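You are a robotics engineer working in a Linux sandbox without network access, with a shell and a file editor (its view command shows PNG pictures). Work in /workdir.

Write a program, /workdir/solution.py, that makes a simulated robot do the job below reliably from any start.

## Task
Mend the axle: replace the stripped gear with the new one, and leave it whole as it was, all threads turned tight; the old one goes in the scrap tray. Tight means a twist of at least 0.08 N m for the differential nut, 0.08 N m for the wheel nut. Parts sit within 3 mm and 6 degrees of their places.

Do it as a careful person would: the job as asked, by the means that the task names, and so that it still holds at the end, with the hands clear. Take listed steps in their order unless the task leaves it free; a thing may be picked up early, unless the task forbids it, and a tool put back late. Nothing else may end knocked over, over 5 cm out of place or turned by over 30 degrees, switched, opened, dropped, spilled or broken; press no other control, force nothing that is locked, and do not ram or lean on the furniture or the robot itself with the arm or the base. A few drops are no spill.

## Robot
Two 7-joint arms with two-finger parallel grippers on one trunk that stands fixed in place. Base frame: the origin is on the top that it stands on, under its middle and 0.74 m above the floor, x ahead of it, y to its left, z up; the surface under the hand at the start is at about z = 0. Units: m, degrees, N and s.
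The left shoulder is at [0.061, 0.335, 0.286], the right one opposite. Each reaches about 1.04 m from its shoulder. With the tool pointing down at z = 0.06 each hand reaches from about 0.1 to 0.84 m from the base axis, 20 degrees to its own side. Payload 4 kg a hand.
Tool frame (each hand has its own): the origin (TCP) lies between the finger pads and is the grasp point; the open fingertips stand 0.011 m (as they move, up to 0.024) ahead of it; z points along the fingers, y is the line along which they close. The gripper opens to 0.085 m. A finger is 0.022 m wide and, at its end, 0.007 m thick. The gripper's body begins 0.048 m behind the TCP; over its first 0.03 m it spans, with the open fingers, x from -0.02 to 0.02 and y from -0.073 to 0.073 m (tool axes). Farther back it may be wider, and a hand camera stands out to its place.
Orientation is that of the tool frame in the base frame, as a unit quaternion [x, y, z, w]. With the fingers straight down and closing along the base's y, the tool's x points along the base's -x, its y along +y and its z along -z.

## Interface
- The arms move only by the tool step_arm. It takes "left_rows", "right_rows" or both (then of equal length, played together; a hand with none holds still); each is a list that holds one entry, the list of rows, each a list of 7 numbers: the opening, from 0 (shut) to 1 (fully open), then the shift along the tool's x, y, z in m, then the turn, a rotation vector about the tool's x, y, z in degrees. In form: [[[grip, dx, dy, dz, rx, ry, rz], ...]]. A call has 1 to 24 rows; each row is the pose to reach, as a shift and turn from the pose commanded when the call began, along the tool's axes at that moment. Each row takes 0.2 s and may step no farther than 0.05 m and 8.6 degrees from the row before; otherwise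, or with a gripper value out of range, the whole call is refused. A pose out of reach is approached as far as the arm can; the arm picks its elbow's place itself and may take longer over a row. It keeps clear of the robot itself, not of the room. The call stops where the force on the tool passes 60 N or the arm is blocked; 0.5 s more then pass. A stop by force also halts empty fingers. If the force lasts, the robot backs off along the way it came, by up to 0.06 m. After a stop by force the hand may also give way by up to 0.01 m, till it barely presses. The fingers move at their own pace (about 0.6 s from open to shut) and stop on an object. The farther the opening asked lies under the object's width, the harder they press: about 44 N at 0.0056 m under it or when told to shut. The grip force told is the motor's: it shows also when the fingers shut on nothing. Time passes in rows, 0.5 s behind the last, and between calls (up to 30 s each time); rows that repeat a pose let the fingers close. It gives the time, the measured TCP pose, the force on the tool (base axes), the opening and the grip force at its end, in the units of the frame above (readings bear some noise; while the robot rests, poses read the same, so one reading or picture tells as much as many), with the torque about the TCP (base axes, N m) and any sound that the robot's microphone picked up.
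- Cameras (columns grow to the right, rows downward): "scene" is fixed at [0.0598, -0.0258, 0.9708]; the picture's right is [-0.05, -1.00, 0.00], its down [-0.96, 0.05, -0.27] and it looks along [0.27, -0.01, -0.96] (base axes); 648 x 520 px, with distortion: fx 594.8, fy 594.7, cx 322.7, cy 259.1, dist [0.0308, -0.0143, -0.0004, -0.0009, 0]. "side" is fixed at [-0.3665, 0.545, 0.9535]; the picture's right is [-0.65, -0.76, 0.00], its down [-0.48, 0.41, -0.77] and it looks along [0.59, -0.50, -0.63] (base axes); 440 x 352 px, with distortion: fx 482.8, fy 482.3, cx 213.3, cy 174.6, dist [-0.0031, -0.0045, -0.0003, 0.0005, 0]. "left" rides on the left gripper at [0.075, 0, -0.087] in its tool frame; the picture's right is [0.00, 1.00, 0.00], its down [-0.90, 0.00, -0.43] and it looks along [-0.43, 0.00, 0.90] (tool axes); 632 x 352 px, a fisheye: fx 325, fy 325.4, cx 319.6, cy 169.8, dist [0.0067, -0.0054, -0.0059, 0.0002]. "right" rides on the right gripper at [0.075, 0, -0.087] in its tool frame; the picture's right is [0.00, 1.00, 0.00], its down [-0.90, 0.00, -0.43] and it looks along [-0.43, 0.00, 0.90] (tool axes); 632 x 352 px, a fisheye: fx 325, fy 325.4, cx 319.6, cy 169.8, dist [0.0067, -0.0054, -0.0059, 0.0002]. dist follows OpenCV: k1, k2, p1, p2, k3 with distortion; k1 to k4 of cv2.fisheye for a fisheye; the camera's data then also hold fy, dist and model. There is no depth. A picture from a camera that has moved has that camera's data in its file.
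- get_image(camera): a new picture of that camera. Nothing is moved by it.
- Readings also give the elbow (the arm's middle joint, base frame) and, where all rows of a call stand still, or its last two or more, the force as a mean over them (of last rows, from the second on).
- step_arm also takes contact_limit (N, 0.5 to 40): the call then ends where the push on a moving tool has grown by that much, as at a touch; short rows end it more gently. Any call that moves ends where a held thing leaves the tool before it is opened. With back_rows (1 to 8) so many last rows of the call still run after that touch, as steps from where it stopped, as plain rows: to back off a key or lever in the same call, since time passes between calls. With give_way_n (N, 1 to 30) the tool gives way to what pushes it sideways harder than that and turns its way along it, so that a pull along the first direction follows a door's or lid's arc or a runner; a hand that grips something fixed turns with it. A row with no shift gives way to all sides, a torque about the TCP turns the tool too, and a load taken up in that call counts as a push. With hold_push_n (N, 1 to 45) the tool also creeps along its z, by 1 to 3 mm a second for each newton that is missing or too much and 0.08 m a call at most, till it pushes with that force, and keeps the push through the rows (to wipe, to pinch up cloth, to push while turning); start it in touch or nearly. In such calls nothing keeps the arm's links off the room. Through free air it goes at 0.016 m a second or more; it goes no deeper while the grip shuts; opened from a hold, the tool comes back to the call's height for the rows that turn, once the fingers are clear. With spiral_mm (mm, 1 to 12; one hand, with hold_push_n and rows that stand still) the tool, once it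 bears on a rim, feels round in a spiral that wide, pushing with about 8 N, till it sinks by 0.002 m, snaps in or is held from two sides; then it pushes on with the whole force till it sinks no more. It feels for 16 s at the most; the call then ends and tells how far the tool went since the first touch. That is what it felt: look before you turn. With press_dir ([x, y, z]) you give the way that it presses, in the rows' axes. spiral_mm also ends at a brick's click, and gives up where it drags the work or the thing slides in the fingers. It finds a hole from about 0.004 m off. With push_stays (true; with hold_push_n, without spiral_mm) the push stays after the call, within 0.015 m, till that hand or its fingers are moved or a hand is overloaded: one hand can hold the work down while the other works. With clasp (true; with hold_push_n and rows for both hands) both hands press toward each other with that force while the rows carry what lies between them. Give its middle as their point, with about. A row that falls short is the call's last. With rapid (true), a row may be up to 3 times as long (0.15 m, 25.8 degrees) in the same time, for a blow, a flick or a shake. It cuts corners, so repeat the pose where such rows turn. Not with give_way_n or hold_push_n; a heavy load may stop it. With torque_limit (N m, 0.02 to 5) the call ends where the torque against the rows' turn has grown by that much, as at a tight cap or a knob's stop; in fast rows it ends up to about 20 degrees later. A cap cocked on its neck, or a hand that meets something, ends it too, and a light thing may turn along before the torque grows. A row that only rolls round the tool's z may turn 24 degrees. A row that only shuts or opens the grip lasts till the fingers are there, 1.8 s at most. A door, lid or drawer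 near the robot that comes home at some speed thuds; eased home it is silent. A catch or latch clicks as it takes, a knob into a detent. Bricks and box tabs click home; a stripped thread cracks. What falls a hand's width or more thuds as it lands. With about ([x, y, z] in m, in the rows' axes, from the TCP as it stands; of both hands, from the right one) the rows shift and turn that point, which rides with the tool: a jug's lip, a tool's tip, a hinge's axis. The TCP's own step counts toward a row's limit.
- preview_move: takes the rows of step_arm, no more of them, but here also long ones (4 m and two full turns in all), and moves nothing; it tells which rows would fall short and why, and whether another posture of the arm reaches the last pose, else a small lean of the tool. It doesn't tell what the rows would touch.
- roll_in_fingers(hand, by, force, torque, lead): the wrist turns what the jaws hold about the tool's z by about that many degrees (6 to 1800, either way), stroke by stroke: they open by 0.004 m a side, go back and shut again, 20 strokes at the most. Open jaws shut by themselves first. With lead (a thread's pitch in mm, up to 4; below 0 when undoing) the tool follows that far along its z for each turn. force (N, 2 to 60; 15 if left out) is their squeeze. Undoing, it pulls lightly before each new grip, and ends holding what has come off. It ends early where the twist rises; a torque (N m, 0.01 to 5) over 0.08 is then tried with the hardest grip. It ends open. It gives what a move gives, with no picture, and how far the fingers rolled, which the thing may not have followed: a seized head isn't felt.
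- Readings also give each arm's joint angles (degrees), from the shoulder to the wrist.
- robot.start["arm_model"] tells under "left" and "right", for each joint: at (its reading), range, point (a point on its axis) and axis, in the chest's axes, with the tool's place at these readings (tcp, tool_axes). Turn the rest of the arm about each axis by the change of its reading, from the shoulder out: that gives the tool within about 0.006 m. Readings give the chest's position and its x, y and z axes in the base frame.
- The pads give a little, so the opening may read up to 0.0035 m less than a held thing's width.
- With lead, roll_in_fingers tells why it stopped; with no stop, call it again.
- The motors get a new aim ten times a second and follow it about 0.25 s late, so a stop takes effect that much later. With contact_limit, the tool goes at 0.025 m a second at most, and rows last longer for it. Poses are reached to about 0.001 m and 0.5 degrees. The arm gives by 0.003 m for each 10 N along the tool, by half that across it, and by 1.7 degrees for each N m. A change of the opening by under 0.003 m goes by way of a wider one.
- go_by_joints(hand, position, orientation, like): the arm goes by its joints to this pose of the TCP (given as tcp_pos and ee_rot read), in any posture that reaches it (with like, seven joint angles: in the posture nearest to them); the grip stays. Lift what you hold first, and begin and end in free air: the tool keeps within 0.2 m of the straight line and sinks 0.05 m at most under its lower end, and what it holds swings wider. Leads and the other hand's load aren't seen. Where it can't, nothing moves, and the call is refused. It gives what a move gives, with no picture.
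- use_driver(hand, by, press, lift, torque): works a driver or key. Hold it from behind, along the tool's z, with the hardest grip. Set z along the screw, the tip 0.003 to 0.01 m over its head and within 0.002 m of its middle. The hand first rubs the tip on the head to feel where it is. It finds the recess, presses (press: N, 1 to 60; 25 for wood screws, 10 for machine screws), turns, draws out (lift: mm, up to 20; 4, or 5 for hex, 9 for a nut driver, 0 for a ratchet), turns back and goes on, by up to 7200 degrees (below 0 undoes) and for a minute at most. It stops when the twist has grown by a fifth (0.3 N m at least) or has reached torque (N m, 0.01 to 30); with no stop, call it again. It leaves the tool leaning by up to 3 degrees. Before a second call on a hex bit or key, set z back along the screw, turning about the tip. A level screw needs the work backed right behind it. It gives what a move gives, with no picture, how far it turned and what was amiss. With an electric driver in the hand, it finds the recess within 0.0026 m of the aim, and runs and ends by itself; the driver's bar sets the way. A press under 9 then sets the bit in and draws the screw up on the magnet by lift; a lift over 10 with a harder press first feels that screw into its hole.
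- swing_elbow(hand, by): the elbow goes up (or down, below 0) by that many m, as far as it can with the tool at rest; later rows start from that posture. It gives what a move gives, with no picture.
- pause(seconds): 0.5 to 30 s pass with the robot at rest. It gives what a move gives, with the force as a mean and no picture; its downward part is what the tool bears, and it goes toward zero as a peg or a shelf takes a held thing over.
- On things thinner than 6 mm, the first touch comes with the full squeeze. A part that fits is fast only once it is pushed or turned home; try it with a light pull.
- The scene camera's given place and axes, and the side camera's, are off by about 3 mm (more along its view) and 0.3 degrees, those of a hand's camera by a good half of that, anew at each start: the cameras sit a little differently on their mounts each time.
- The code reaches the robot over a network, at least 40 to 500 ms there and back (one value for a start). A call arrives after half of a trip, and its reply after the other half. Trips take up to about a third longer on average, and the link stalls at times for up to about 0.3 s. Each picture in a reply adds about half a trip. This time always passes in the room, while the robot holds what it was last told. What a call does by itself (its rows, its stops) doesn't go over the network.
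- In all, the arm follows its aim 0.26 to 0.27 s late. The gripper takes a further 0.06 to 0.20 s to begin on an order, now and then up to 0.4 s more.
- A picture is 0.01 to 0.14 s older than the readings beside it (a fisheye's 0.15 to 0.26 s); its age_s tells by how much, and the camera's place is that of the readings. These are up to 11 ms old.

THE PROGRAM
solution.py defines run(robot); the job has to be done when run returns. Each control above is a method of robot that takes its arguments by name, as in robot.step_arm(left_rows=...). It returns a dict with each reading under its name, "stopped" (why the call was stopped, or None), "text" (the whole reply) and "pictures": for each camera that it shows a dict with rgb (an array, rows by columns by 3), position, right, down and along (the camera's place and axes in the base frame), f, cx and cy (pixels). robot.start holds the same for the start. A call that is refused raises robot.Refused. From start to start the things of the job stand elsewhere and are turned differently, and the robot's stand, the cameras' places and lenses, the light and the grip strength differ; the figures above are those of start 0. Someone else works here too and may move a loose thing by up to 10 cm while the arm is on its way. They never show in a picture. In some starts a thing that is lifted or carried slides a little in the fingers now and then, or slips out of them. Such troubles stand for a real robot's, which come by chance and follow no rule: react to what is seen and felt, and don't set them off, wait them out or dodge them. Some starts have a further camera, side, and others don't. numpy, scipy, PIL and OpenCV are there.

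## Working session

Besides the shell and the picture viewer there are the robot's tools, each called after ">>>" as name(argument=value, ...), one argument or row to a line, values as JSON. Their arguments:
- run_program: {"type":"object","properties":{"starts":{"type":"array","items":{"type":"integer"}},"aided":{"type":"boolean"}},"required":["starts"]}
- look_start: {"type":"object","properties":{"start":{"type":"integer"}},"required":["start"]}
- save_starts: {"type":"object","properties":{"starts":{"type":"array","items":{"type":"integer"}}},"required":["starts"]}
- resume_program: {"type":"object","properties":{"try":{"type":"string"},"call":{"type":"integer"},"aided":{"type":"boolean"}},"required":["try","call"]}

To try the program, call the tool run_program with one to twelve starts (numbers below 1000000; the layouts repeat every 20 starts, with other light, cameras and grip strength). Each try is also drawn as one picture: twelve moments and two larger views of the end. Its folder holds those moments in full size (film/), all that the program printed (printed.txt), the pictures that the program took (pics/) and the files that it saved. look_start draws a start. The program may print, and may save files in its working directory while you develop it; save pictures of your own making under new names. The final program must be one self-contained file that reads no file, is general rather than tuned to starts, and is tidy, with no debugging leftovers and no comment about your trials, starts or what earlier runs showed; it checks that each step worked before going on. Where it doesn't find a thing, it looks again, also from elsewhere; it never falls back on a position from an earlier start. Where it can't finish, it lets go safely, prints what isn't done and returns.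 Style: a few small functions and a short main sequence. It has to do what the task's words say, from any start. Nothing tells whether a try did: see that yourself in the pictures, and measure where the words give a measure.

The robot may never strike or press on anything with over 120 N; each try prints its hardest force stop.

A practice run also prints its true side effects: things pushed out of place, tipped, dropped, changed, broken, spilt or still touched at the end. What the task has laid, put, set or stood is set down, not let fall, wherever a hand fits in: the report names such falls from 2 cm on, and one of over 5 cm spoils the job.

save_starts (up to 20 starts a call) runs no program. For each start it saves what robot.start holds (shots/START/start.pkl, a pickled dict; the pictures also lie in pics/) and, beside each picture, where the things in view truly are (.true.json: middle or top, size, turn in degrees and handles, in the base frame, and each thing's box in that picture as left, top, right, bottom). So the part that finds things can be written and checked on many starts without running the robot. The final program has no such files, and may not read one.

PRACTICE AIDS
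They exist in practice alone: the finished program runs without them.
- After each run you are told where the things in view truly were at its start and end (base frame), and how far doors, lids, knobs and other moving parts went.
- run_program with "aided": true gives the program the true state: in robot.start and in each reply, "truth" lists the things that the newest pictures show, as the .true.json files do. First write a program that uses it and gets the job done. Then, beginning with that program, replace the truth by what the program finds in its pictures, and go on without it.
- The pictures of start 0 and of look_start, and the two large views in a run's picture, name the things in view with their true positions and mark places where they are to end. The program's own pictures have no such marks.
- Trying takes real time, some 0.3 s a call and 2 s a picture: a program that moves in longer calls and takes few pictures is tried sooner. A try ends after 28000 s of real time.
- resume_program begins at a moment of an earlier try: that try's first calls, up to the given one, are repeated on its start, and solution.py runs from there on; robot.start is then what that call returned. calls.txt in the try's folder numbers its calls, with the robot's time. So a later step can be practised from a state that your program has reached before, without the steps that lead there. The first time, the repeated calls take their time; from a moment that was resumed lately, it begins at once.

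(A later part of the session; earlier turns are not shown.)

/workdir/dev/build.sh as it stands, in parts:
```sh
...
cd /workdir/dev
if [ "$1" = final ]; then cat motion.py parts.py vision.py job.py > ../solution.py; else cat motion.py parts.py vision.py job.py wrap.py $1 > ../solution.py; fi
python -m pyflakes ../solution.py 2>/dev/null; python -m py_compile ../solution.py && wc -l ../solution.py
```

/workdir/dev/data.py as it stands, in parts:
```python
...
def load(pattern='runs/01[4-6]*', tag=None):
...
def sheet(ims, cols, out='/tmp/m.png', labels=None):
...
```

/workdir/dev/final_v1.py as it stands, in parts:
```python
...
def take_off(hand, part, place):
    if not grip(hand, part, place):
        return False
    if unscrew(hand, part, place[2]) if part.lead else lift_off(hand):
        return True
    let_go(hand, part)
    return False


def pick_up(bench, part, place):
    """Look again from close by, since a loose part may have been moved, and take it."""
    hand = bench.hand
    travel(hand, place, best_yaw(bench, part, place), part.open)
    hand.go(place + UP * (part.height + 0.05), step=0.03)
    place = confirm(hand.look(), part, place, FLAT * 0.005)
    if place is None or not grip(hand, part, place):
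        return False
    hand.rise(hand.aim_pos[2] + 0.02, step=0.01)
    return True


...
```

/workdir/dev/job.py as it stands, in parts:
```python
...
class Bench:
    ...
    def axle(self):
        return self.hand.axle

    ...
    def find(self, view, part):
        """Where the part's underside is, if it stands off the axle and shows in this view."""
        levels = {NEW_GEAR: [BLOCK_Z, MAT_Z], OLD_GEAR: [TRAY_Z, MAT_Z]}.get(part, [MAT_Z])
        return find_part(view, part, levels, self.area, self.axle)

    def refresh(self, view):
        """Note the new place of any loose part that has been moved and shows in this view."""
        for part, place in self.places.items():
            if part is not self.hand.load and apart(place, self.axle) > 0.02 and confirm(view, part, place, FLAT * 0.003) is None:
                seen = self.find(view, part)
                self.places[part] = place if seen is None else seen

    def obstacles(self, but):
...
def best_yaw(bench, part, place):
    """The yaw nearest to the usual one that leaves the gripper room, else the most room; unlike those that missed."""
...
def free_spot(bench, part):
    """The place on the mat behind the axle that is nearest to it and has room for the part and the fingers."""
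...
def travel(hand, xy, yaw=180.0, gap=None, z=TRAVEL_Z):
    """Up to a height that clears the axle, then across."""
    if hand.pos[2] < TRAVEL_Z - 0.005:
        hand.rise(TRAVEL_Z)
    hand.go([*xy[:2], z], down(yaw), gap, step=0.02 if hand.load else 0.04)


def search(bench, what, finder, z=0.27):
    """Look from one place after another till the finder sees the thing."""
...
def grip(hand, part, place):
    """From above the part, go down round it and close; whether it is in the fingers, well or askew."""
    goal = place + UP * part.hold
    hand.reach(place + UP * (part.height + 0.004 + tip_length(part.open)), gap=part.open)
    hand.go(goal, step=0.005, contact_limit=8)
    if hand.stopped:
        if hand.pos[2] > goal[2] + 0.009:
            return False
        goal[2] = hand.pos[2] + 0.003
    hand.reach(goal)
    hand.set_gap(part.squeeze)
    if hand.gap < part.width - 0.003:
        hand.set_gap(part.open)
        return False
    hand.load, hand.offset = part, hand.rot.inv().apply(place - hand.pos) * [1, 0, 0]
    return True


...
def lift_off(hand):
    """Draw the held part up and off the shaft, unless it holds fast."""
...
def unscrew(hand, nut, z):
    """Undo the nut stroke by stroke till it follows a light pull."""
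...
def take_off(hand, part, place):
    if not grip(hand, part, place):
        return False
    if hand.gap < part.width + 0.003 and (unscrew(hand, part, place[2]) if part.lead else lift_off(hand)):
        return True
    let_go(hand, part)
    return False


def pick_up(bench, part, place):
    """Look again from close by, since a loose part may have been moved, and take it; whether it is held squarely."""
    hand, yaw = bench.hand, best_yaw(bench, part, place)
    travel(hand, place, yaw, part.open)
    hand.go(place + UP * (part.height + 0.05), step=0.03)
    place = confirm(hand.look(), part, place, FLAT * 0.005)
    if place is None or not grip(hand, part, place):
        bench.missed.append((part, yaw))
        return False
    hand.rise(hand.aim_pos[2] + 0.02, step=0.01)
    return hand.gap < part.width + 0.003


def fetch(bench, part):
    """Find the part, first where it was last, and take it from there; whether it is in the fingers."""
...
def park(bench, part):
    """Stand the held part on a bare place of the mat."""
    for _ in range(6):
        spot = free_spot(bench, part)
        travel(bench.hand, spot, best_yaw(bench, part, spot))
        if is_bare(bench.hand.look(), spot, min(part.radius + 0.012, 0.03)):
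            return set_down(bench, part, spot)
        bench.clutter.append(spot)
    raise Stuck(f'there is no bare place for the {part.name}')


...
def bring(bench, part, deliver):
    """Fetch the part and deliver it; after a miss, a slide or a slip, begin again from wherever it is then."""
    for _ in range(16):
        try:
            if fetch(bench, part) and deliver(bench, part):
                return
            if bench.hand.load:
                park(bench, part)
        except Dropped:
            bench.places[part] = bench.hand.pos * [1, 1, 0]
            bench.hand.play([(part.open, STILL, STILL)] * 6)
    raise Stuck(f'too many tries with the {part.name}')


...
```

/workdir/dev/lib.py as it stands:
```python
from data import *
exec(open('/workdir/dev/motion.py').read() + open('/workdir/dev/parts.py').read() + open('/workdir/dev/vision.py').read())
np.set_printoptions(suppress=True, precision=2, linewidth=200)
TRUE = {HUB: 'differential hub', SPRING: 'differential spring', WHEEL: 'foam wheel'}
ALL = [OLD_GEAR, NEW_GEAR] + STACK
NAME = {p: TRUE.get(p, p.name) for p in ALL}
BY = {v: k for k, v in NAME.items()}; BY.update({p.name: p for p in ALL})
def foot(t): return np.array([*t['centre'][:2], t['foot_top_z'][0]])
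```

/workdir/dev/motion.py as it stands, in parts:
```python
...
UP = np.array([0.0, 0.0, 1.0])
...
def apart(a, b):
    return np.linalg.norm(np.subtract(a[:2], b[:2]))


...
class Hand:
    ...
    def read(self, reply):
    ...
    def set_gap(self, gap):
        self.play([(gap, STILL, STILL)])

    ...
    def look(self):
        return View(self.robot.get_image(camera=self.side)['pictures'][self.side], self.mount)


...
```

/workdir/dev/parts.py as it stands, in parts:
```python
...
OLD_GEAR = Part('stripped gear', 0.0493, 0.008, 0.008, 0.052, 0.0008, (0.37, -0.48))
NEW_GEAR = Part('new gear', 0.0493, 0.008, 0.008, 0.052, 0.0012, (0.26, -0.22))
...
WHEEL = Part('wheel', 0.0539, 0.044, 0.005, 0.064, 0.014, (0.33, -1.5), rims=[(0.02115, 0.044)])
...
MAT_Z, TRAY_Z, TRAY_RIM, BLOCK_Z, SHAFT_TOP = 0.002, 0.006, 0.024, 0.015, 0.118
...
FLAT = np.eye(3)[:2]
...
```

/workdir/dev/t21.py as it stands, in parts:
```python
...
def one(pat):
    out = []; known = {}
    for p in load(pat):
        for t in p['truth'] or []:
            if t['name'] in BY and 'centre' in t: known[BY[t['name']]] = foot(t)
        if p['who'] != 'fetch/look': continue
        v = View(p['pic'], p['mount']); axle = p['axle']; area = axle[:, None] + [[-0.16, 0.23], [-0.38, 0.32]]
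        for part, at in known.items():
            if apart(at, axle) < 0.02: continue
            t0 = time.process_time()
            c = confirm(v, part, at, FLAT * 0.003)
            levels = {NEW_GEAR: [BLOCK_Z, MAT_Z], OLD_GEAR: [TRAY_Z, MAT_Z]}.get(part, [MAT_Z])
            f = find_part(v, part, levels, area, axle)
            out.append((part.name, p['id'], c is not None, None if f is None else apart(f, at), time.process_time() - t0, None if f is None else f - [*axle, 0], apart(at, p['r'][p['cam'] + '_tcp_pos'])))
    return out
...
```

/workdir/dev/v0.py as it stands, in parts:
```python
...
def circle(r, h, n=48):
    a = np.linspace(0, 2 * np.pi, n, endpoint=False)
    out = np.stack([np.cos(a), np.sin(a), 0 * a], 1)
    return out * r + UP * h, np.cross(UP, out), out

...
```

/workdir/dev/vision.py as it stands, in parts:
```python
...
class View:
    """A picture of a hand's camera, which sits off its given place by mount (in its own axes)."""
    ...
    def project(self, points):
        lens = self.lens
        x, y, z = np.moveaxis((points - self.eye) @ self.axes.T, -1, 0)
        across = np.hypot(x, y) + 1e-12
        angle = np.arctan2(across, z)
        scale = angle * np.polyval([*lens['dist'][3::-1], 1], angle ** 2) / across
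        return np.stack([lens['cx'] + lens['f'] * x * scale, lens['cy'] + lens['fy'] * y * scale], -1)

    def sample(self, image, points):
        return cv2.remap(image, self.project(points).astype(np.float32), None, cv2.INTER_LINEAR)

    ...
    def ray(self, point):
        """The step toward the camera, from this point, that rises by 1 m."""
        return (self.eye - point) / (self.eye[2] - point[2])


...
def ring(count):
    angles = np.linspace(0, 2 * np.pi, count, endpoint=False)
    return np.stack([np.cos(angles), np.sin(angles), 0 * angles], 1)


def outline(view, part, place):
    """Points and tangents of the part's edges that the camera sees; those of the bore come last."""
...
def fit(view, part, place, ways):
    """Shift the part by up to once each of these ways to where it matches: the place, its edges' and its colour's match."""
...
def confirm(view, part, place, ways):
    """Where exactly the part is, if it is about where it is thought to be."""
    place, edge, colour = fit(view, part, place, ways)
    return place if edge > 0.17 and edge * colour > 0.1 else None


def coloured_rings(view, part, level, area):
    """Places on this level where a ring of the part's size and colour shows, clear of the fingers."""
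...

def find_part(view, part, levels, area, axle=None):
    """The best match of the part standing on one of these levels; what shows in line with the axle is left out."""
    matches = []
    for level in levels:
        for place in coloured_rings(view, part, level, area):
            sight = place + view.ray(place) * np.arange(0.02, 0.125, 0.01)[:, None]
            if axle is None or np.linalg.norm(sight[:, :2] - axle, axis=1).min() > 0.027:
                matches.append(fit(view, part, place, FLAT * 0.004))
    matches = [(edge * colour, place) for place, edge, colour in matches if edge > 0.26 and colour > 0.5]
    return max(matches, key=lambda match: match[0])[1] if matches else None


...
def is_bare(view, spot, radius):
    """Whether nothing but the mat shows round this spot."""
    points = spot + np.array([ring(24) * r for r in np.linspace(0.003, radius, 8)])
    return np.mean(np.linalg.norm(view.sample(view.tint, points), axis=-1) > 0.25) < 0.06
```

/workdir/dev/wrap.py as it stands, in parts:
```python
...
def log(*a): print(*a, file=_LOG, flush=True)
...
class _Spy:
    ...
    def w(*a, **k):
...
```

```bash
cd /workdir; awk '/==== scrap/{f=1} /==== put_on new/{f=0} f' runs/030_start46/log.txt | grep -v 'fit \|reach/go' | sed -E 's/ J\[[^]]*\] ey[-0-9.]*//; s/\(left hand\)|\(right hand\)//; s/  +/ /g; s/ tl\[[^]]*\]//' | cut -c1-150 | sed -n 8,75p
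```

```text
270 t576 fetch/take_off/lift_off/go/_dplay L [231.7 40.3 149. ] yaw-180 F[0.4, -0.8, -0.6] Mz-0.01 g49.0/30 
271 t577 scrap/travel/rise/go/_dplay L [231.7 40.7 169.2] yaw-180 F[0.2, -0.5, 0.6] Mz0.02 g49.0/31 
 ## DROP stripped gear near [ -2. -19. 146.]
272 t579 scrap/travel/go/_dplay L [223.9 -95.5 169.2] yaw-176 F[0.2, -0.5, -0.9] Mz-0.05 g53.3/0 
273 t582 scrap/travel/go/_dplay L [224. -95.3 169.5] yaw-176 F[-0.2, 0.0, -0.3] Mz0.01 g53.3/0 
 ## LANDED stripped gear [-54. -40. 10.] tilt 9 [0.002, 0.017]
 !! DROPPED in scrap stripped gear
276 t585 _dplay L [224. -95.3 169.4] yaw-176 F[0.6, 0.0, -0.1] Mz0.0 g67.5/0 
277 t586 fetch/travel/go/_dplay L [222.5 -95. 167.8] yaw180 F[0.5, 0.3, 0.1] Mz-0.01 g67.5/0 
278 t586 fetch/look PIC left stripped gear
 T stripped gear [0.179, 0.0, 0.01] yaw 87.0 tilt 9 [0.002, 0.017]
 !! confirm missed stripped gear
 !! confirm missed stripped gear
 !! confirm missed stripped gear
 !! confirm missed stripped gear
 !! fetch missed stripped gear
279 t590 fetch/travel/go/_dplay L [176.1 2.6 166.7] yaw180 F[0.3, 0.8, 0.4] Mz0.01 g67.5/0 
280 t590 fetch/look PIC left stripped gear
 !! confirm missed stripped gear
 !! confirm missed stripped gear
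 !! confirm missed stripped gear
 !! confirm missed stripped gear
 !! confirm missed stripped gear
 !! confirm missed stripped gear
281 t594 fetch/pick_up/travel/go/_dplay L [177.1 2.9 167.2] yaw45 F[-0.1, -0.1, 0.4] Mz0.01 g67.5/0 
282 t595 fetch/pick_up/travel/go/_dplay L [177.9 1.1 167.3] yaw45 F[0.0, -0.6, -0.3] Mz0.01 g67.5/0 
283 t597 fetch/pick_up/go/_dplay L [175.9 1.3 59.3] yaw45 F[0.3, 0.3, -0.1] Mz0.03 g67.5/0 
284 t597 fetch/pick_up/look PIC left stripped gear
290 t605 fetch/pick_up/grip/go/_dplay L [181.4 1.5 24.1] yaw45 F[0.1, -0.5, -0.6] Mz0.01 g67.5/0 
292 t608 fetch/pick_up/grip/set_gap/_dplay L [181.2 1.2 24.2] yaw45 F[0.3, 0.3, 1.8] Mz0.04 g49.5/25 
293 t609 fetch/pick_up/rise/go/_dplay L [180.2 -0.2 43.1] yaw45 F[-0.1, 0.0, -0.3] Mz-0.01 g49.5/24 
294 t611 scrap/travel/rise/go/_dplay L [180.7 2.4 168.4] yaw45 F[0.3, -0.1, 0.2] Mz0.01 g49.5/24 
295 t614 scrap/travel/go/_dplay L [180.2 1.6 167.8] yaw-176 F[0.1, -0.2, -1.2] Mz-0.01 g49.5/24 
 ## DROP stripped gear near [ -23. -103. 146.]
296 t616 scrap/travel/go/_dplay L [226.7 -94.7 168.6] yaw-176 F[-0.4, -0.1, -0.4] Mz-0.02 g53.3/0 ['heard: thud']
297 t619 scrap/travel/go/_dplay L [226.7 -94.6 168.7] yaw-176 F[0.3, -0.1, -0.4] Mz0.02 g53.3/0 
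 ## LANDED stripped gear [ -20. -110. 10.] tilt 180 [0.006, 0.014]
 !! DROPPED in scrap stripped gear
300 t622 _dplay L [226.7 -94.6 168.7] yaw-176 F[0.5, -0.4, -0.2] Mz0.03 g68.2/0 
301 t624 fetch/travel/go/_dplay L [226.6 -94.6 168.5] yaw180 F[0.2, -0.2, -0.4] Mz-0.01 g68.2/0 
302 t624 fetch/look PIC left stripped gear
 T stripped gear [0.213, -0.07, 0.01] yaw 94.0 tilt 180 [0.006, 0.014]
 !! confirm missed stripped gear
 !! confirm missed stripped gear
 !! confirm missed stripped gear
 !! confirm missed stripped gear
 !! fetch missed stripped gear
303 t627 fetch/travel/go/_dplay L [211.7 -70. 168.3] yaw180 F[0.4, 0.6, 0.3] Mz0.01 g68.2/0 
304 t627 fetch/look PIC left stripped gear
 !! confirm missed stripped gear
 !! confirm missed stripped gear
 !! confirm missed stripped gear
 !! confirm missed stripped gear
 !! confirm missed stripped gear
305 t629 fetch/pick_up/travel/go/_dplay L [213.1 -70.5 168.1] yaw180 F[1.0, -0.2, -0.4] Mz-0.03 g68.2/0 
306 t631 fetch/pick_up/go/_dplay L [214. -70. 60.2] yaw-180 F[-0.1, -0.1, 0.4] Mz-0.03 g68.2/0 
307 t631 fetch/pick_up/look PIC left stripped gear
310 t636 fetch/pick_up/grip/go/_dplay L [212.2 -70.2 23.1] yaw-180 F[0.2, 0.3, 0.6] Mz0.01 g68.2/0 
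312 t638 fetch/pick_up/grip/set_gap/_dplay L [212. -71.3 26.5] yaw-180 F[2.4, -0.1, 5.2] Mz-0.01 g51.9/30 
313 t640 fetch/pick_up/rise/go/_dplay L [210.1 -71.6 36.5] yaw180 F[0.0, -0.1, -0.3] Mz0.01 g51.9/31 row 2 : the held thing left the tool 
 !! DROPPED in fetch stripped gear
314 t642 _dplay L [210.1 -71.2 36.2] yaw-180 F[-0.4, -0.1, -0.1] Mz-0.01 g67.9/0 
315 t644 fetch/travel/rise/go/_dplay L [210.3 -70.8 165.1] yaw180 F[0.1, 0.4, -0.7] Mz0.0 g67.9/0 
316 t645 fetch/travel/go/_dplay L [210.3 -71.1 166.9] yaw-180 F[-0.2, 0.6, 0.1] Mz-0.04 g67.9/0 
317 t645 fetch/look PIC left stripped gear
 T stripped gear [0.212, -0.076, 0.01] yaw 94.0 tilt 180 [0.006, 0.014]
 T scrap tray [0.22, -0.1, 0.013] yaw -90.0 tilt 0 [0.002, 0.024]
 !! confirm missed stripped gear
```

View /workdir/runs/030_start49/film.png

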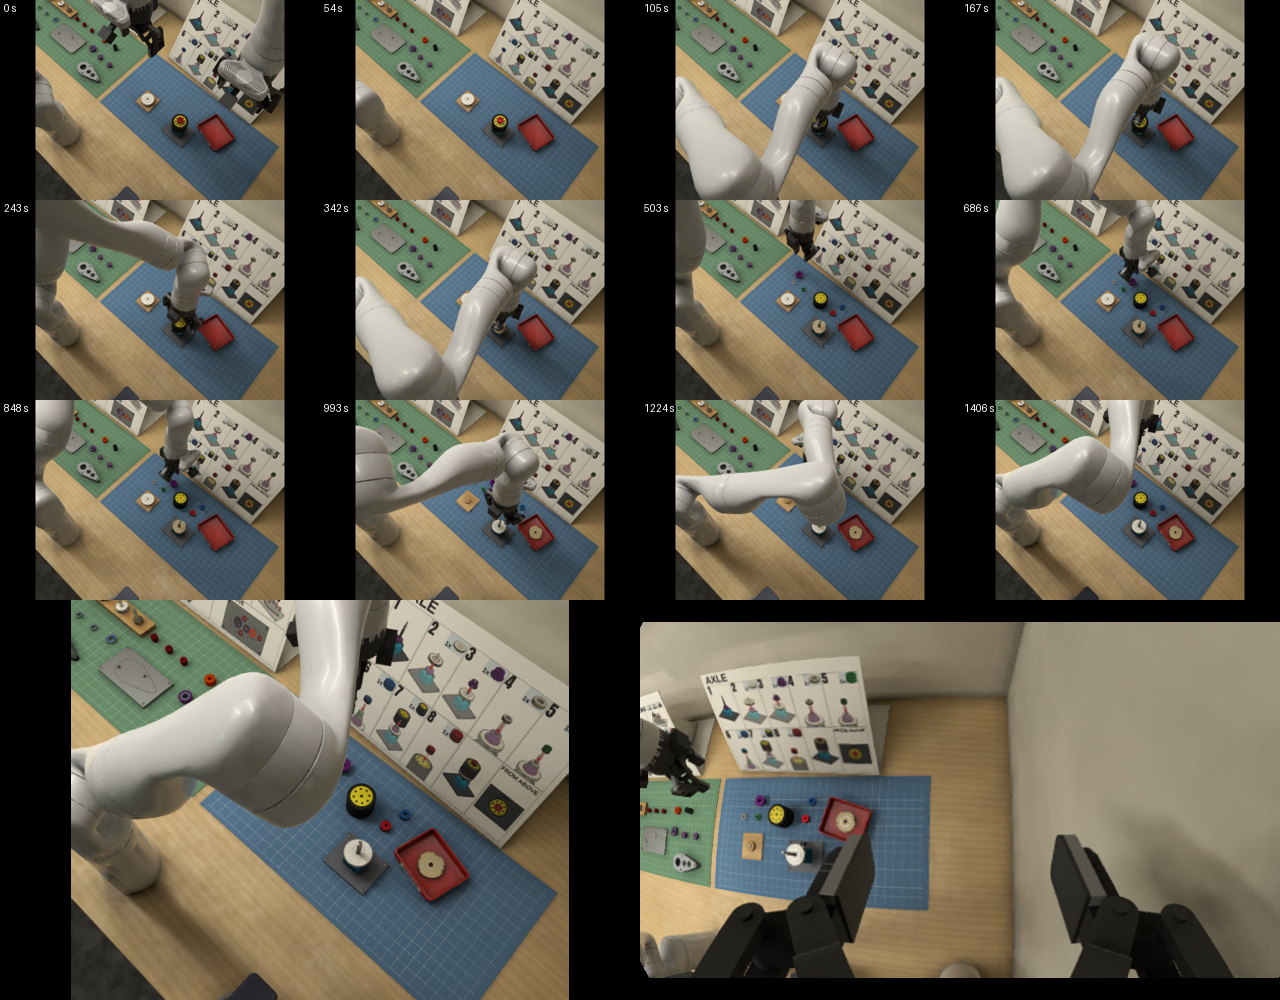

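```bash
cd /workdir/dev; cat t18.py; python t18.py 'runs/02[36]*' | cut -c1-260 | head -60; grep -h -E "sli[dp]|moved|left the" ../runs/02[36]*/log.txt | grep -v 'slide_down' | sed -E 's/.*ey[-0-9.]*//' | sort | uniq -c
```

```text
from lib import *
import sys
res={}
for p in load(sys.argv[1]):
    if p['who'] not in ('park/look','put_on/held_offset/look','scrap/look') : continue
    if int(p['id'].split(':')[1])>480: continue
    c=p['cam']; part=BY[p['tag']]; t=true(p,NAME[part])
    if t is None or p['r'][c+'_gripper_force']<3: continue
    pos=np.array(p['r'][c+'_tcp_pos']); rot=Rot.from_quat(p['r'][c+'_ee_rot'])
    off=np.array(t['centre'])-UP*part.height/2-(pos-UP*part.hold)
    o=rot.inv().apply(off)
    res.setdefault((part.name,p['who'][:4]),[]).append(f"{p['id'].split(':')[0]}:{o[0]*1e3:+.0f},{off[2]*1e3:+.1f}")
for k in sorted(res): print(k[0][:12],k[1],' '.join(res[k]))
differential park 0:+0,-0.1 0:+0,+4.0 12:+0,+1.9 18:+1,-2.1 18:+1,-2.5 19:+1,+0.3 21:-0,-0.5 23:+1,+0.0 26:+0,-0.1 3:+0,+0.7 36:+0,-0.3 36:-0,+3.6 5:+1,-0.1 5:-2,+3.6 9:+0,-0.4 9:-0,-1.0 1:+0,-1.0 10:-0,-0.2 15:-0,-0.7 16:+1,-0.4 19:+0,-1.0 2:-1,-0.9 23:+0,-0.
differential put_ 0:+1,+4.3 0:+1,+3.1 12:+0,+1.0 18:+1,+0.7 19:-1,-0.3 19:-0,+0.2 21:-0,+0.0 23:+0,-0.3 23:-0,-1.2 26:-0,+0.1 3:-0,+0.1 36:-0,+2.9 36:+1,+2.5 5:-2,+3.3 5:+0,-0.4 9:-1,+1.0 1:-0,+0.3 10:+0,+1.4 15:+0,+1.2 16:-0,+1.1 19:-1,+0.4 2:+1,+0.0 23:+0,+1
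hub park 0:+1,-0.3 12:-1,+0.4 18:-1,+0.3 19:-1,+0.4 21:+0,+0.8 23:-1,-0.2 26:+0,-0.5 3:-0,+0.3 36:+1,+0.6 5:-1,+0.1 9:+0,+0.3 1:+0,-0.5 10:-1,-0.1 15:-0,+0.1 16:-0,+0.4 19:+0,+0.8 2:+0,-0.1 23:-1,+0.3 24:+0,-0.1 4:+0,-0.2 6:-0,+0.6 7:+1,-0.7 8:+0,+0.5
hub put_ 0:+0,+1.1 12:-1,-0.9 18:+0,-1.6 19:-0,+0.7 21:+1,+0.3 23:-1,-0.2 26:-0,+0.3 3:-0,-0.6 36:-0,-0.3 5:-2,-0.8 9:+1,+0.5 1:-2,+0.0 10:+0,+1.1 15:-0,+0.1 16:-1,+0.1 19:+0,+0.5 2:+0,+0.2 23:-1,+0.3 24:-0,+0.1 4:-1,+0.5 6:-0,-0.3 7:-1,-0.3 8:-0,-0.2
new gear put_ 0:+1,-0.6 12:+0,+1.0 18:+0,+0.9 19:-1,+0.3 21:+0,+0.6 23:-0,+0.6 26:-1,+0.3 3:+0,+0.1 36:-1,+0.8 5:-0,+0.8 9:+0,-0.5 1:+0,+0.9 10:+0,+0.2 15:+0,+0.2 16:-0,+0.0 19:-1,+0.1 2:-1,+0.3 23:-1,-0.2 24:-1,+0.3 4:-0,+0.9 6:+0,-0.4 7:-0,-0.5 8:+0,+0.1
spring park 0:+1,-0.7 12:-1,-0.3 18:-0,-0.1 19:-1,-0.4 19:+0,+4.9 21:+1,+0.6 21:+0,+0.5 23:+0,-0.4 26:-0,+0.6 3:-0,+0.0 3:-1,+2.6 36:+1,+0.5 5:-1,+0.1 9:-0,+0.6 1:-0,-0.2 10:-0,-1.2 15:-1,+0.4 16:-1,+0.5 19:-0,+0.5 2:+1,+0.2 23:-1,-0.2 24:-0,+0.7 4:+0,+0.4 6:+
spring put_ 0:-0,+0.9 12:-1,+1.8 18:-0,+0.0 19:+0,+4.5 19:-1,+0.7 21:+1,+1.2 23:+1,+0.5 26:-1,+1.3 3:-0,+2.7 3:+1,+1.1 36:+0,+1.3 5:-1,+1.2 9:-0,-0.1 1:-1,+1.5 10:+1,+1.6 15:-0,+0.9 16:-1,+1.1 19:-0,+1.3 2:+0,+0.2 23:-0,+1.3 24:-1,+1.1 4:+0,+2.0 6:+1,+0.3 7:+1
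stripped gea scra 0:+1,+1.2 12:-0,+0.1 18:+0,+1.1 19:-0,+0.4 21:+0,+1.4 23:-1,+0.3 26:-0,+0.6 3:+1,+0.7 36:+1,-0.4 5:-0,-0.5 9:+0,-0.1 1:-0,+0.7 10:-0,+0.3 15:-1,+0.4 16:-1,+1.0 19:+0,-0.4 2:-0,+0.5 23:-1,-0.2 24:-1,+1.2 4:+0,+0.4 6:+1,-0.3 7:-0,+0.1 8:-0,+0.1
thrust beari park 0:+1,-0.7 12:-0,+0.2 18:-2,-0.2 19:-1,-0.2 21:+1,-0.1 23:+0,+0.3 26:-1,-0.2 3:+1,+0.2 36:+1,+0.8 5:-1,+0.2 9:-0,-0.1 1:-0,-0.5 10:+0,+0.6 15:-2,+0.4 16:-0,+0.4 19:+0,-1.0 19:-0,-0.5 2:+0,-0.3 23:-0,-0.4 24:+0,+1.4 4:+0,-1.3 6:-1,-1.1 7:+0,+0.
thrust beari put_ 0:+1,+0.6 12:-0,+0.5 18:-0,+0.5 19:-2,+0.7 21:+1,+1.1 23:-1,+0.8 26:-1,+0.6 3:-0,+1.3 36:+1,+0.5 5:-1,-0.4 9:+0,+0.1 1:+0,+1.7 10:-0,+0.5 15:+1,+1.6 16:+0,+0.6 19:-0,+0.0 2:-0,+0.4 23:+0,+1.8 24:+0,+0.7 4:-1,+1.8 6:+0,-0.1 7:+1,+0.5 8:-1,-0.1
wheel park 0:+1,+0.9 12:+0,-0.2 18:+0,-5.0 19:-0,-3.5 21:-1,+0.1 23:-1,-0.7 26:-0,+0.1 3:+0,+0.7 36:+1,+0.5 5:-1,+0.2 9:+1,+0.7 1:+0,+0.4 10:-0,+0.0 15:-1,+0.8 16:-1,+0.5 19:-1,-1.4 2:-0,-0.2 23:+0,+0.4 24:-0,-0.7 4:+1,-0.5 6:-1,-0.5 7:+0,+0.3 8:-0,-0.1
wheel put_ 0:-0,-1.1 12:+1,-0.4 18:-0,-0.5 21:+1,-0.1 26:+1,-0.5 3:+1,-0.3 36:+1,-0.3 5:-1,-0.2 9:+0,+0.4 1:+0,-0.3 10:-0,+0.4 15:-1,+0.2 16:-0,-0.4 19:+0,-0.8 2:+0,-0.3 23:+0,+0.2 24:+0,-0.1 4:-0,+1.1 6:+0,+0.0 7:+0,-0.6 8:-0,+0.1
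wheel nut park 0:-1,+0.0 12:+1,+0.1 18:+1,-0.1 19:-1,+0.8 21:-1,-0.6 23:+0,-0.6 24:-0,-0.3 26:-0,-0.6 3:-0,+0.0 36:-0,+0.4 36:+1,+3.3 5:+0,-0.1 9:-1,-0.5 1:+0,-1.5 10:+0,-0.4 15:-0,-0.2 16:+0,+0.2 19:+0,+0.3 2:-1,-0.5 23:+0,-0.7 24:-1,-0.2 4:-0,+0.5 6:-1,-0.2 
wheel nut put_ 0:-0,+0.4 12:-0,+2.5 18:+0,+1.0 21:+0,+1.3 26:+0,+0.9 3:+1,+1.8 36:+1,+3.3 36:+1,+0.7 5:-0,+0.3 9:+1,+0.6 1:+0,+0.8 10:-1,+1.4 15:-0,+0.9 16:-0,+0.6 19:+1,+0.9 2:+0,+0.2 23:-1,+1.3 24:-0,+0.1 4:-0,-0.2 6:-0,+0.7 7:+0,+1.7 8:-0,+0.3
      1  row 4 (left hand): the held thing left the tool ['heard: thud']
      2  row 8 (left hand): the held thing left the tool 
```

```bash
cd /workdir/dev; cat > t22.py <<'EOF'
from lib import *
import sys, re
# moves of loose things that were not held, and grip gaps
for d in sorted(glob.glob('/workdir/runs/01[5-9]*') + glob.glob('/workdir/runs/02[0-68]*') + glob.glob('/workdir/runs/03*')):
    if not os.path.exists(d + '/log.txt'): continue
    last = {}; cur = ''; touched = set(); n = 0
    for l in open(d + '/log.txt'):
        m = re.match(r'\s*(\d+) t\d+ (\S+) [LR] \[\s*(\S+)\s+(\S+)\s+(\S+)\s*\]', l)
        if m:
            n = int(m.group(1)); p = np.array([float(m.group(k)) for k in (3, 4, 5)]) / 1e3
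            g = re.search(r' g[\d.]+/(\d+)', l)
            for k, v in last.items():
                if apart(v, p) < 0.04 and int(g.group(1)) > 3: touched.add(k)
        m = re.match(r'\s+T (.*?) \[(.*?)\]', l)
        if m:
            k = m.group(1); at = np.array(eval(m.group(2)))
            if k in last and k not in touched and apart(at, last[k]) > 0.008 and last[k][2] < 0.03 and at[2] < 0.03:
                rad = lambda k: BY[k].radius if k in BY else 0.05
                gaps = sorted((round((apart(at, v) - rad(k) - rad(j)) * 1e3), j) for j, v in last.items() if j != k)
                print(os.path.basename(d), n, k, np.round((at - last[k])[:2] * 1e3), 'z', at[2], gaps[:2])
            last[k] = at; touched.discard(k)
res = {}
for f in glob.glob('/workdir/runs/02[36]*/log.txt') + glob.glob('/workdir/runs/030*/log.txt'):
    for l in open(f):
        if l.startswith('===='): part = BY[l.split(None, 2)[2].strip()]
        m = re.search(r'grip/set_gap.* g([\d.]+)/(\d+)', l)
        if m and int(m.group(2)) > 3: res.setdefault(part.name, []).append(float(m.group(1)) - part.width * 1e3)
for k, v in res.items(): print(k, len(v), np.percentile(v, [0, 2, 50, 90, 98, 100]))
EOF
python t22.py
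```

```text
016_start11 190 differential hub [-16.  66.] z 0.01 [(14, 'differential spring'), (49, 'differential nut')]
016_start13 185 differential hub [-10. -70.] z 0.01 [(25, 'differential spring'), (57, 'differential nut')]
016_start13 188 differential hub [ -2. -19.] z 0.01 [(36, 'differential spring'), (63, 'scrap tray')]
016_start15 247 differential spring [79. 45.] z 0.008 [(65, 'differential nut'), (80, 'wheel nut')]
022_start13 258 differential nut [ -1. -57.] z 0.007 [(27, 'scrap tray'), (53, 'stripped gear')]
023_start12 234 thrust bearing [ 38. -86.] z 0.005 [(35, 'foam wheel'), (80, 'wheel nut')]
023_start21 110 wheel nut [-25. -45.] z 0.008 [(28, 'scrap tray'), (36, 'stripped gear')]
023_start26 264 differential spring [ 50. -45.] z 0.008 [(33, 'differential nut'), (60, 'wheel nut')]
023_start5 222 thrust bearing [ 29. -52.] z 0.005 [(50, 'differential nut'), (63, 'differential spring')]
026_start10 238 differential hub [ 56. -23.] z 0.01 [(13, 'thrust bearing'), (37, 'differential spring')]
026_start6 229 differential hub [-25.  95.] z 0.01 [(127, 'differential spring'), (173, 'differential nut')]
028_start16 93 wheel nut [ 5. 72.] z 0.008 [(82, 'foam wheel'), (84, 'stripped gear')]
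030_start40 485 differential nut [  7. -11.] z 0.012 [(45, 'wheel nut'), (77, 'new gear')]
030_start44 475 differential spring [741. 138.] z -0.732 [(706, 'differential nut'), (742, 'new gear')]
030_start44 478 differential spring [350.  65.] z -0.732 [(831, 'differential nut'), (878, 'wheel nut')]
030_start46 442 foam wheel [15. -6.] z 0.024 [(17, 'scrap tray'), (37, 'wheel nut')]
030_start47 614 wheel nut [ 2. 56.] z 0.008 [(66, 'foam wheel'), (69, 'new gear')]
030_start48 535 differential spring [  26. -429.] z -0.732 [(811, 'scrap tray'), (814, 'new gear')]
030_start48 538 differential spring [3. 9.] z -0.732 [(805, 'scrap tray'), (807, 'new gear')]
wheel nut 72 [-0.7 -0.5  0.   0.1  0.3  0.3]
wheel 70 [-0.9  -0.55  0.1   0.3   0.4   0.5 ]
differential nut 96 [-0.5  -0.41  0.    0.2   0.3   0.4 ]
spring 93 [-4.7  -4.52 -0.1   0.3   2.82  3.1 ]
thrust bearing 81 [-0.6 -0.6  0.   0.2  0.3  0.3]
hub 88 [-0.4  -0.23  0.2   7.8   8.2   8.3 ]
stripped gear 37 [-0.4  -0.33  0.1   0.5   2.66  2.8 ]
new gear 41 [-0.3 -0.3  0.   0.3  0.5  0.5]
```

```bash
cd /workdir/dev; python - <<'EOF'
s = open('job.py').read()
def rep(a, b):
    global s
    assert s.count(a) == 1, a
    s = s.replace(a, b)
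rep('''        """Note the new place of any loose part that has been moved and shows in this view."""
        for part, place in self.places.items():
            if part is not self.hand.load and apart(place, self.axle) > 0.02 and confirm(view, part, place, FLAT * 0.003) is None:
                seen = self.find(view, part)
                self.places[part] = place if seen is None else seen
''', '''        """Note the new places of loose parts that show elsewhere in this view; whether there are any."""
        moved = {}
        for part, place in self.places.items():
            loose = part is not self.hand.load and apart(place, self.axle) > 0.02
            if loose and confirm(view, part, place, FLAT * 0.003) is None:
                seen = self.find(view, part)
                if seen is not None and apart(seen, place) > 0.006:
                    moved[part] = seen
        self.places.update(moved)
        return bool(moved)
''')
rep('''    if hand.gap < part.width - 0.003:
        hand.set_gap(part.open)''', '''    if not part.width - 0.003 < hand.gap < 2 * part.radius + 0.0015:
        hand.set_gap(part.open)''')
rep('''    if hand.gap < part.width + 0.003 and (unscrew(hand, part, place[2]) if part.lead else lift_off(hand)):''',
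    '''    if unscrew(hand, part, place[2]) if part.lead else lift_off(hand):''')
rep('''and take it; whether it is held squarely."""''', '''and take it."""''')
rep('''    return hand.gap < part.width + 0.003
''', '''    return True
''')
rep('''            if fetch(bench, part) and deliver(bench, part):''', '''            if fetch(bench, part) and bench.hand.gap < part.width + 0.0015 and deliver(bench, part):''')
rep('''after a miss, a slide or a slip, begin again''', '''after a miss, a crooked hold or a slip, begin again''')
rep('''    for _ in range(6):
        spot = free_spot(bench, part)
        travel(bench.hand, spot, best_yaw(bench, part, spot))
        if is_bare(bench.hand.look(), spot, min(part.radius + 0.012, 0.03)):
''', '''    for _ in range(8):
        spot = free_spot(bench, part)
        travel(bench.hand, spot, best_yaw(bench, part, spot))
        view = bench.hand.look()
        if bench.refresh(view):
            continue
        if is_bare(view, spot, min(part.radius + 0.012, 0.03)):
''')
open('job.py', 'w').write(s)
EOF
sed -i "s/if p\['who'\] != 'fetch\/look': continue/if p['who'] != sys.argv[2]: continue/; s/if apart(at, axle) < 0.02: continue/if apart(at, axle) < 0.02 or at[2] > 0.03: continue/" t21.py; python t21.py 'runs/026*' park/look;  python t21.py 'runs/030*' park/look; python t21.py 'runs/030*' fetch/look
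```

```text
differential nut 37 confirmed 36 found 36 near 20 20 false [] ms 105
new gear 73 confirmed 67 found 1 near 8 0 false [('15:158', True, array([ 99., -58.,  15.])), ('19:108', True, array([95., 56., 15.])), ('19:126', True, array([93., 62.,  2.])), ('1:109', True, array([96., 84.,  2.])), ('1:128', True, array([93., 88.,  2.])), ('1:163', True, array([  7., 189.,   2.])), ('8:125', True, array([94., 67.,  2.])), ('10:109', True, array([98., 64., 15.])), ('10:128', True, array([96., 77., 15.])), ('4:146', True, array([99., 57., 15.])), ('7:104', True, array([96., 56., 15.])), ('7:121', True, array([92., 60.,  2.])), ('7:138', True, array([94., 62.,  2.])), ('7:156', True, array([93., 58.,  2.])), ('16:110', True, array([97., 56., 15.])), ('16:127', True, array([98., 58., 15.]))] ms 234
spring 25 confirmed 21 found 19 near 13 12 false [] ms 101
thrust bearing 12 confirmed 11 found 8 near 6 5 false [] ms 181
wheel 49 confirmed 48 found 39 near 11 10 false [] ms 96
wheel nut 61 confirmed 61 found 59 near 36 36 false [] ms 106
differential nut 54 confirmed 38 found 38 near 25 25 false [] ms 95
new gear 85 confirmed 79 found 4 near 10 0 false [('50:106', True, array([94., 66.,  2.])), ('50:125', True, array([95., 67.,  2.])), ('50:143', True, array([93., 72.,  2.])), ('50:162', True, array([93., 72.,  2.])), ('50:182', False, array([95., 72.,  2.])), ('48:148', True, array([93., 63.,  2.])), ('48:351', True, array([94., 74., 15.])), ('45:128', True, array([91., 61.,  2.])), ('45:147', True, array([91., 59.,  2.])), ('45:185', True, array([92., 60.,  2.])), ('44:158', True, array([ 94., -60.,  15.])), ('44:211', True, array([ 98., -61.,  15.])), ('47:166', True, array([93., 61.,  2.])), ('47:187', True, array([94., 63.,  2.])), ('47:207', True, array([94., 61.,  2.])),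 ('51:115', True, array([96., 56., 15.])), ('51:139', True, array([92., 60.,  2.])), ('51:162', True, array([93., 62.,  2.])), ('51:179', True, array([94., 63.,  2.])), ('40:115', True, array([96., 55., 15.])), ('40:171', True, array([98., 57., 15.])), ('40:193', False, array([92., 66.,  2.])), ('46:176', True, array([ 91., -64.,   2.])), ('49:162', True, array([97., 67.,  2.])), ('49:184', True, array([97., 67.,  2.])), ('49:225', True, array([98., 78., 15.])), ('49:421', True, array([  7., 169.,   2.])), ('49:455', True, array([  8., 170.,   2.])), ('49:529', True, array([  7., 170.,   2.])), ('43:149', True, array([95., 57., 15.])), ('43:200', True, array([93., 63.,  2.])), ('43:220', True, array([93., 61.,  2.])), ('43:260', True, array([94., 60.,  2.]))] ms 216
spring 38 confirmed 30 found 28 near 22 14 false [] ms 99
stripped gear 13 confirmed 5 found 2 near 0 0 false [] ms 206
thrust bearing 24 confirmed 24 found 24 near 20 20 false [] ms 193
wheel 68 confirmed 59 found 48 near 36 30 false [('42:217', False, array([156.,  74.,   2.]))] ms 89
wheel nut 83 confirmed 73 found 66 near 45 45 false [] ms 98
differential nut 142 confirmed 128 found 125 near 68 63 false [] ms 103
hub 57 confirmed 48 found 30 near 46 28 false [] ms 121
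new gear 95 confirmed 92 found 48 near 38 35 false [('50:151', True, array([93., 72.,  2.])), ('48:224', True, array([91., 67.,  2.])), ('47:118', True, array([93., 61.,  2.])), ('46:159', True, array([ 91., -64.,   2.])), ('43:177', True, array([94., 63.,  2.])), ('43:189', True, array([  8., 176.,   2.])), ('43:244', True, array([93., 60.,  2.]))] ms 222
spring 119 confirmed 112 found 104 near 82 76 false [] ms 103
stripped gear 110 confirmed 104 found 45 near 4 4 false [('50:234', True, array([ 119., -159.,    2.])), ('47:464', True, array([79., 91.,  6.])), ('47:505', True, array([78., 86.,  2.])), ('40:221', True, array([ -19., -172.,    2.])), ('40:236', True, array([ -19., -172.,    2.]))] ms 362
thrust bearing 81 confirmed 66 found 66 near 59 57 false [] ms 199
wheel 155 confirmed 136 found 110 near 61 56 false [('42:308', False, array([156.,  74.,   2.]))] ms 92
wheel nut 190 confirmed 169 found 168 near 85 83 false [] ms 106
```

```bash
cd /workdir/dev; cat > t23.py <<'EOF'
from lib import *
import sys
exec(open('/workdir/dev/job.py').read())
want = {'026': ['15:158', '19:108', '1:109', '8:125', '7:121', '16:110'], '030': ['50:182', '43:177', '47:464']}
ims = []; labs = []
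for r, ids in want.items():
    for i in ids:
        s, n = i.split(':'); p = pickle.load(open(f'/workdir/runs/{r}_start{s}/p{int(n):03d}.pkl', 'rb'))
        v = View(p['pic'], p['mount']); axle = p['axle']; area = axle[:, None] + [[-0.16, 0.23], [-0.38, 0.32]]
        part = OLD_GEAR if i == '47:464' else NEW_GEAR
        f = find_part(v, part, [BLOCK_Z, MAT_Z], area, axle)
        if f is None: continue
        _, e, c = fit(v, part, f, FLAT * 0.001)
        im = p['pic']['rgb'].copy()
        for u in v.project(outline(v, part, f)[0]): cv2.circle(im, tuple(np.round(u).astype(int)), 0, (255, 0, 255), 1)
        top = v.sample(v.tint, f + UP * part.height + ring(48)[None] * 0.021)[0]
        print(i, round(e, 2), round(c, 2), np.median(top, 0))
        ims.append(cv2.resize(im[::-1, ::-1], None, fx=0.66, fy=0.66)); labs.append(i)
sheet(ims, 3, labels=labs)
EOF
python t23.py
```

```text
15:158 0.27 0.61 [ 0.25 -0.24]
19:108 0.32 0.61 [ 0.29 -0.26]
1:109 0.33 0.58 [ 0.3  -0.28]
8:125 0.34 0.57 [ 0.26 -0.25]
7:121 0.29 0.61 [ 0.31 -0.24]
16:110 0.35 0.58 [ 0.25 -0.26]
50:182 0.29 0.6 [ 0.25 -0.27]
43:177 0.34 0.57 [ 0.28 -0.27]
47:464 0.48 0.79 [ 0.27 -0.58]
```

View /tmp/m.png

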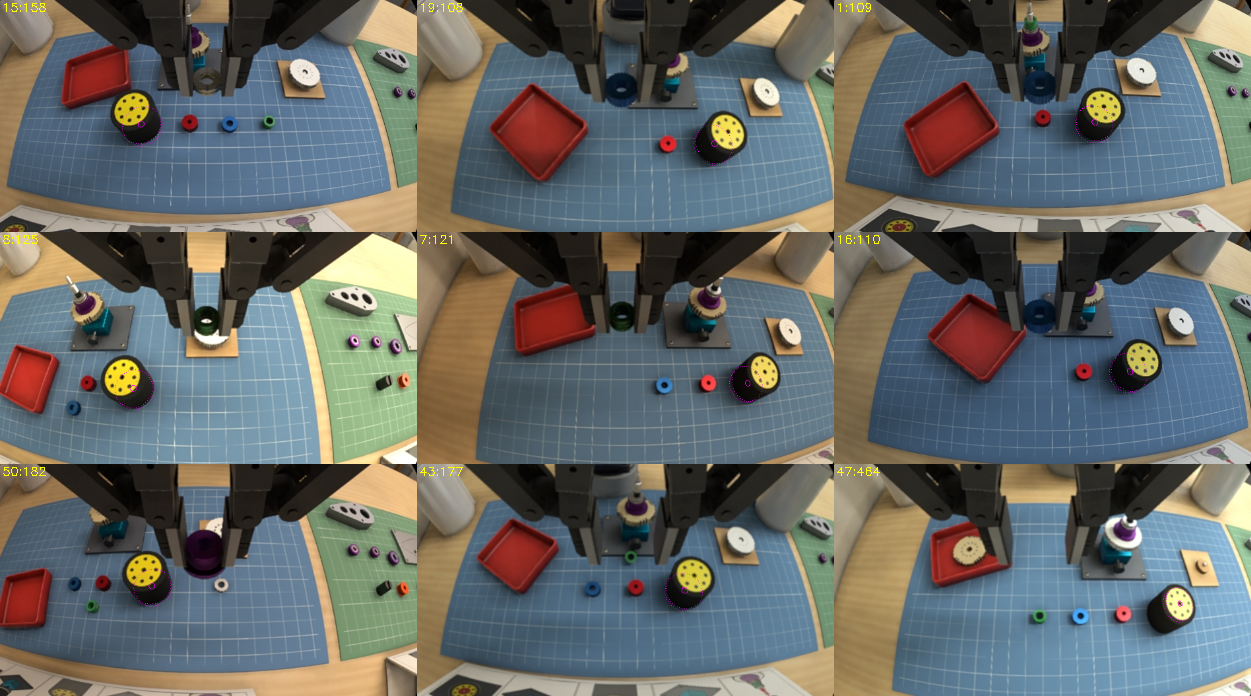

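```bash
cd /workdir/dev; python - <<'EOF'
def edit(f, pairs):
    s = open(f).read()
    for a, b in pairs:
        assert s.count(a) == 1, a
        s = s.replace(a, b)
    open(f, 'w').write(s)
edit('vision.py', [('''def find_part(view, part, levels, area, axle=None):
    """The best match of the part standing on one of these levels; what shows in line with the axle is left out."""
    matches = []
    for level in levels:
        for place in coloured_rings(view, part, level, area):
            sight = place + view.ray(place) * np.arange(0.02, 0.125, 0.01)[:, None]
            if axle is None or np.linalg.norm(sight[:, :2] - axle, axis=1).min() > 0.027:
                matches.append(fit(view, part, place, FLAT * 0.004))
''', '''def in_line(view, place, post):
    """Whether this place shows in line with an upright post (x, y, bottom, top) as thick as the wheel."""
    sight = place + view.ray(place) * np.linspace(*post[2:], 12)[:, None]
    return np.linalg.norm(sight[:, :2] - post[:2], axis=1).min() < WHEEL.radius


def find_part(view, part, levels, area, posts=()):
    """The best match of the part standing on one of these levels; what shows in line with a post is left out."""
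    places = [place for level in levels for place in coloured_rings(view, part, level, area)]
    matches = [fit(view, part, place, FLAT * 0.004) for place in places if not any(in_line(view, place, post) for post in posts)]
''')])
edit('job.py', [('''        return find_part(view, part, levels, self.area, self.axle)
''', '''        wheel = self.places[WHEEL]
        posts = [(*self.axle, 0.02, SHAFT_TOP)] + [(*wheel, wheel[2] + WHEEL.height)] * (part is not WHEEL)
        return find_part(view, part, levels, self.area, posts)
''')])
edit('t21.py', [('f = find_part(v, part, levels, area, axle)', 'w = known[WHEEL]; f = find_part(v, part, levels, area, [(*axle, 0.02, SHAFT_TOP)] + [(*w, w[2] + WHEEL.height)] * (part is not WHEEL))')])
EOF
python t21.py 'runs/026*' park/look;  python t21.py 'runs/030*' park/look; python t21.py 'runs/030*' fetch/look
```

```text
differential nut 37 confirmed 36 found 36 near 20 20 false [] ms 100
new gear 73 confirmed 67 found 1 near 8 0 false [('1:163', True, array([  7., 189.,   2.]))] ms 193
spring 25 confirmed 21 found 19 near 13 12 false [] ms 96
thrust bearing 12 confirmed 11 found 8 near 6 5 false [] ms 150
wheel 49 confirmed 48 found 39 near 11 10 false [] ms 87
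wheel nut 61 confirmed 61 found 59 near 36 36 false [] ms 100
differential nut 54 confirmed 38 found 38 near 25 25 false [] ms 97
new gear 85 confirmed 79 found 4 near 10 0 false [('49:421', True, array([  7., 169.,   2.])), ('49:455', True, array([  8., 170.,   2.])), ('49:529', True, array([  7., 170.,   2.]))] ms 196
spring 38 confirmed 30 found 28 near 22 14 false [] ms 98
stripped gear 13 confirmed 5 found 2 near 0 0 false [] ms 226
thrust bearing 24 confirmed 24 found 24 near 20 20 false [] ms 186
wheel 68 confirmed 59 found 48 near 36 30 false [('42:217', False, array([156.,  74.,   2.]))] ms 94
wheel nut 83 confirmed 73 found 66 near 45 45 false [] ms 103
differential nut 142 confirmed 128 found 125 near 68 63 false [] ms 96
hub 57 confirmed 48 found 30 near 46 28 false [] ms 114
new gear 95 confirmed 92 found 48 near 38 35 false [('43:189', True, array([  8., 176.,   2.]))] ms 208
spring 119 confirmed 112 found 104 near 82 76 false [] ms 96
stripped gear 110 confirmed 104 found 45 near 4 4 false [('50:234', True, array([ 119., -159.,    2.])), ('40:221', True, array([ -19., -172.,    2.])), ('40:236', True, array([ -19., -172.,    2.]))] ms 327
thrust bearing 81 confirmed 66 found 66 near 59 57 false [] ms 151
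wheel 155 confirmed 136 found 110 near 61 56 false [('42:308', False, array([156.,  74.,   2.]))] ms 90
wheel nut 190 confirmed 169 found 168 near 85 83 false [] ms 103
```

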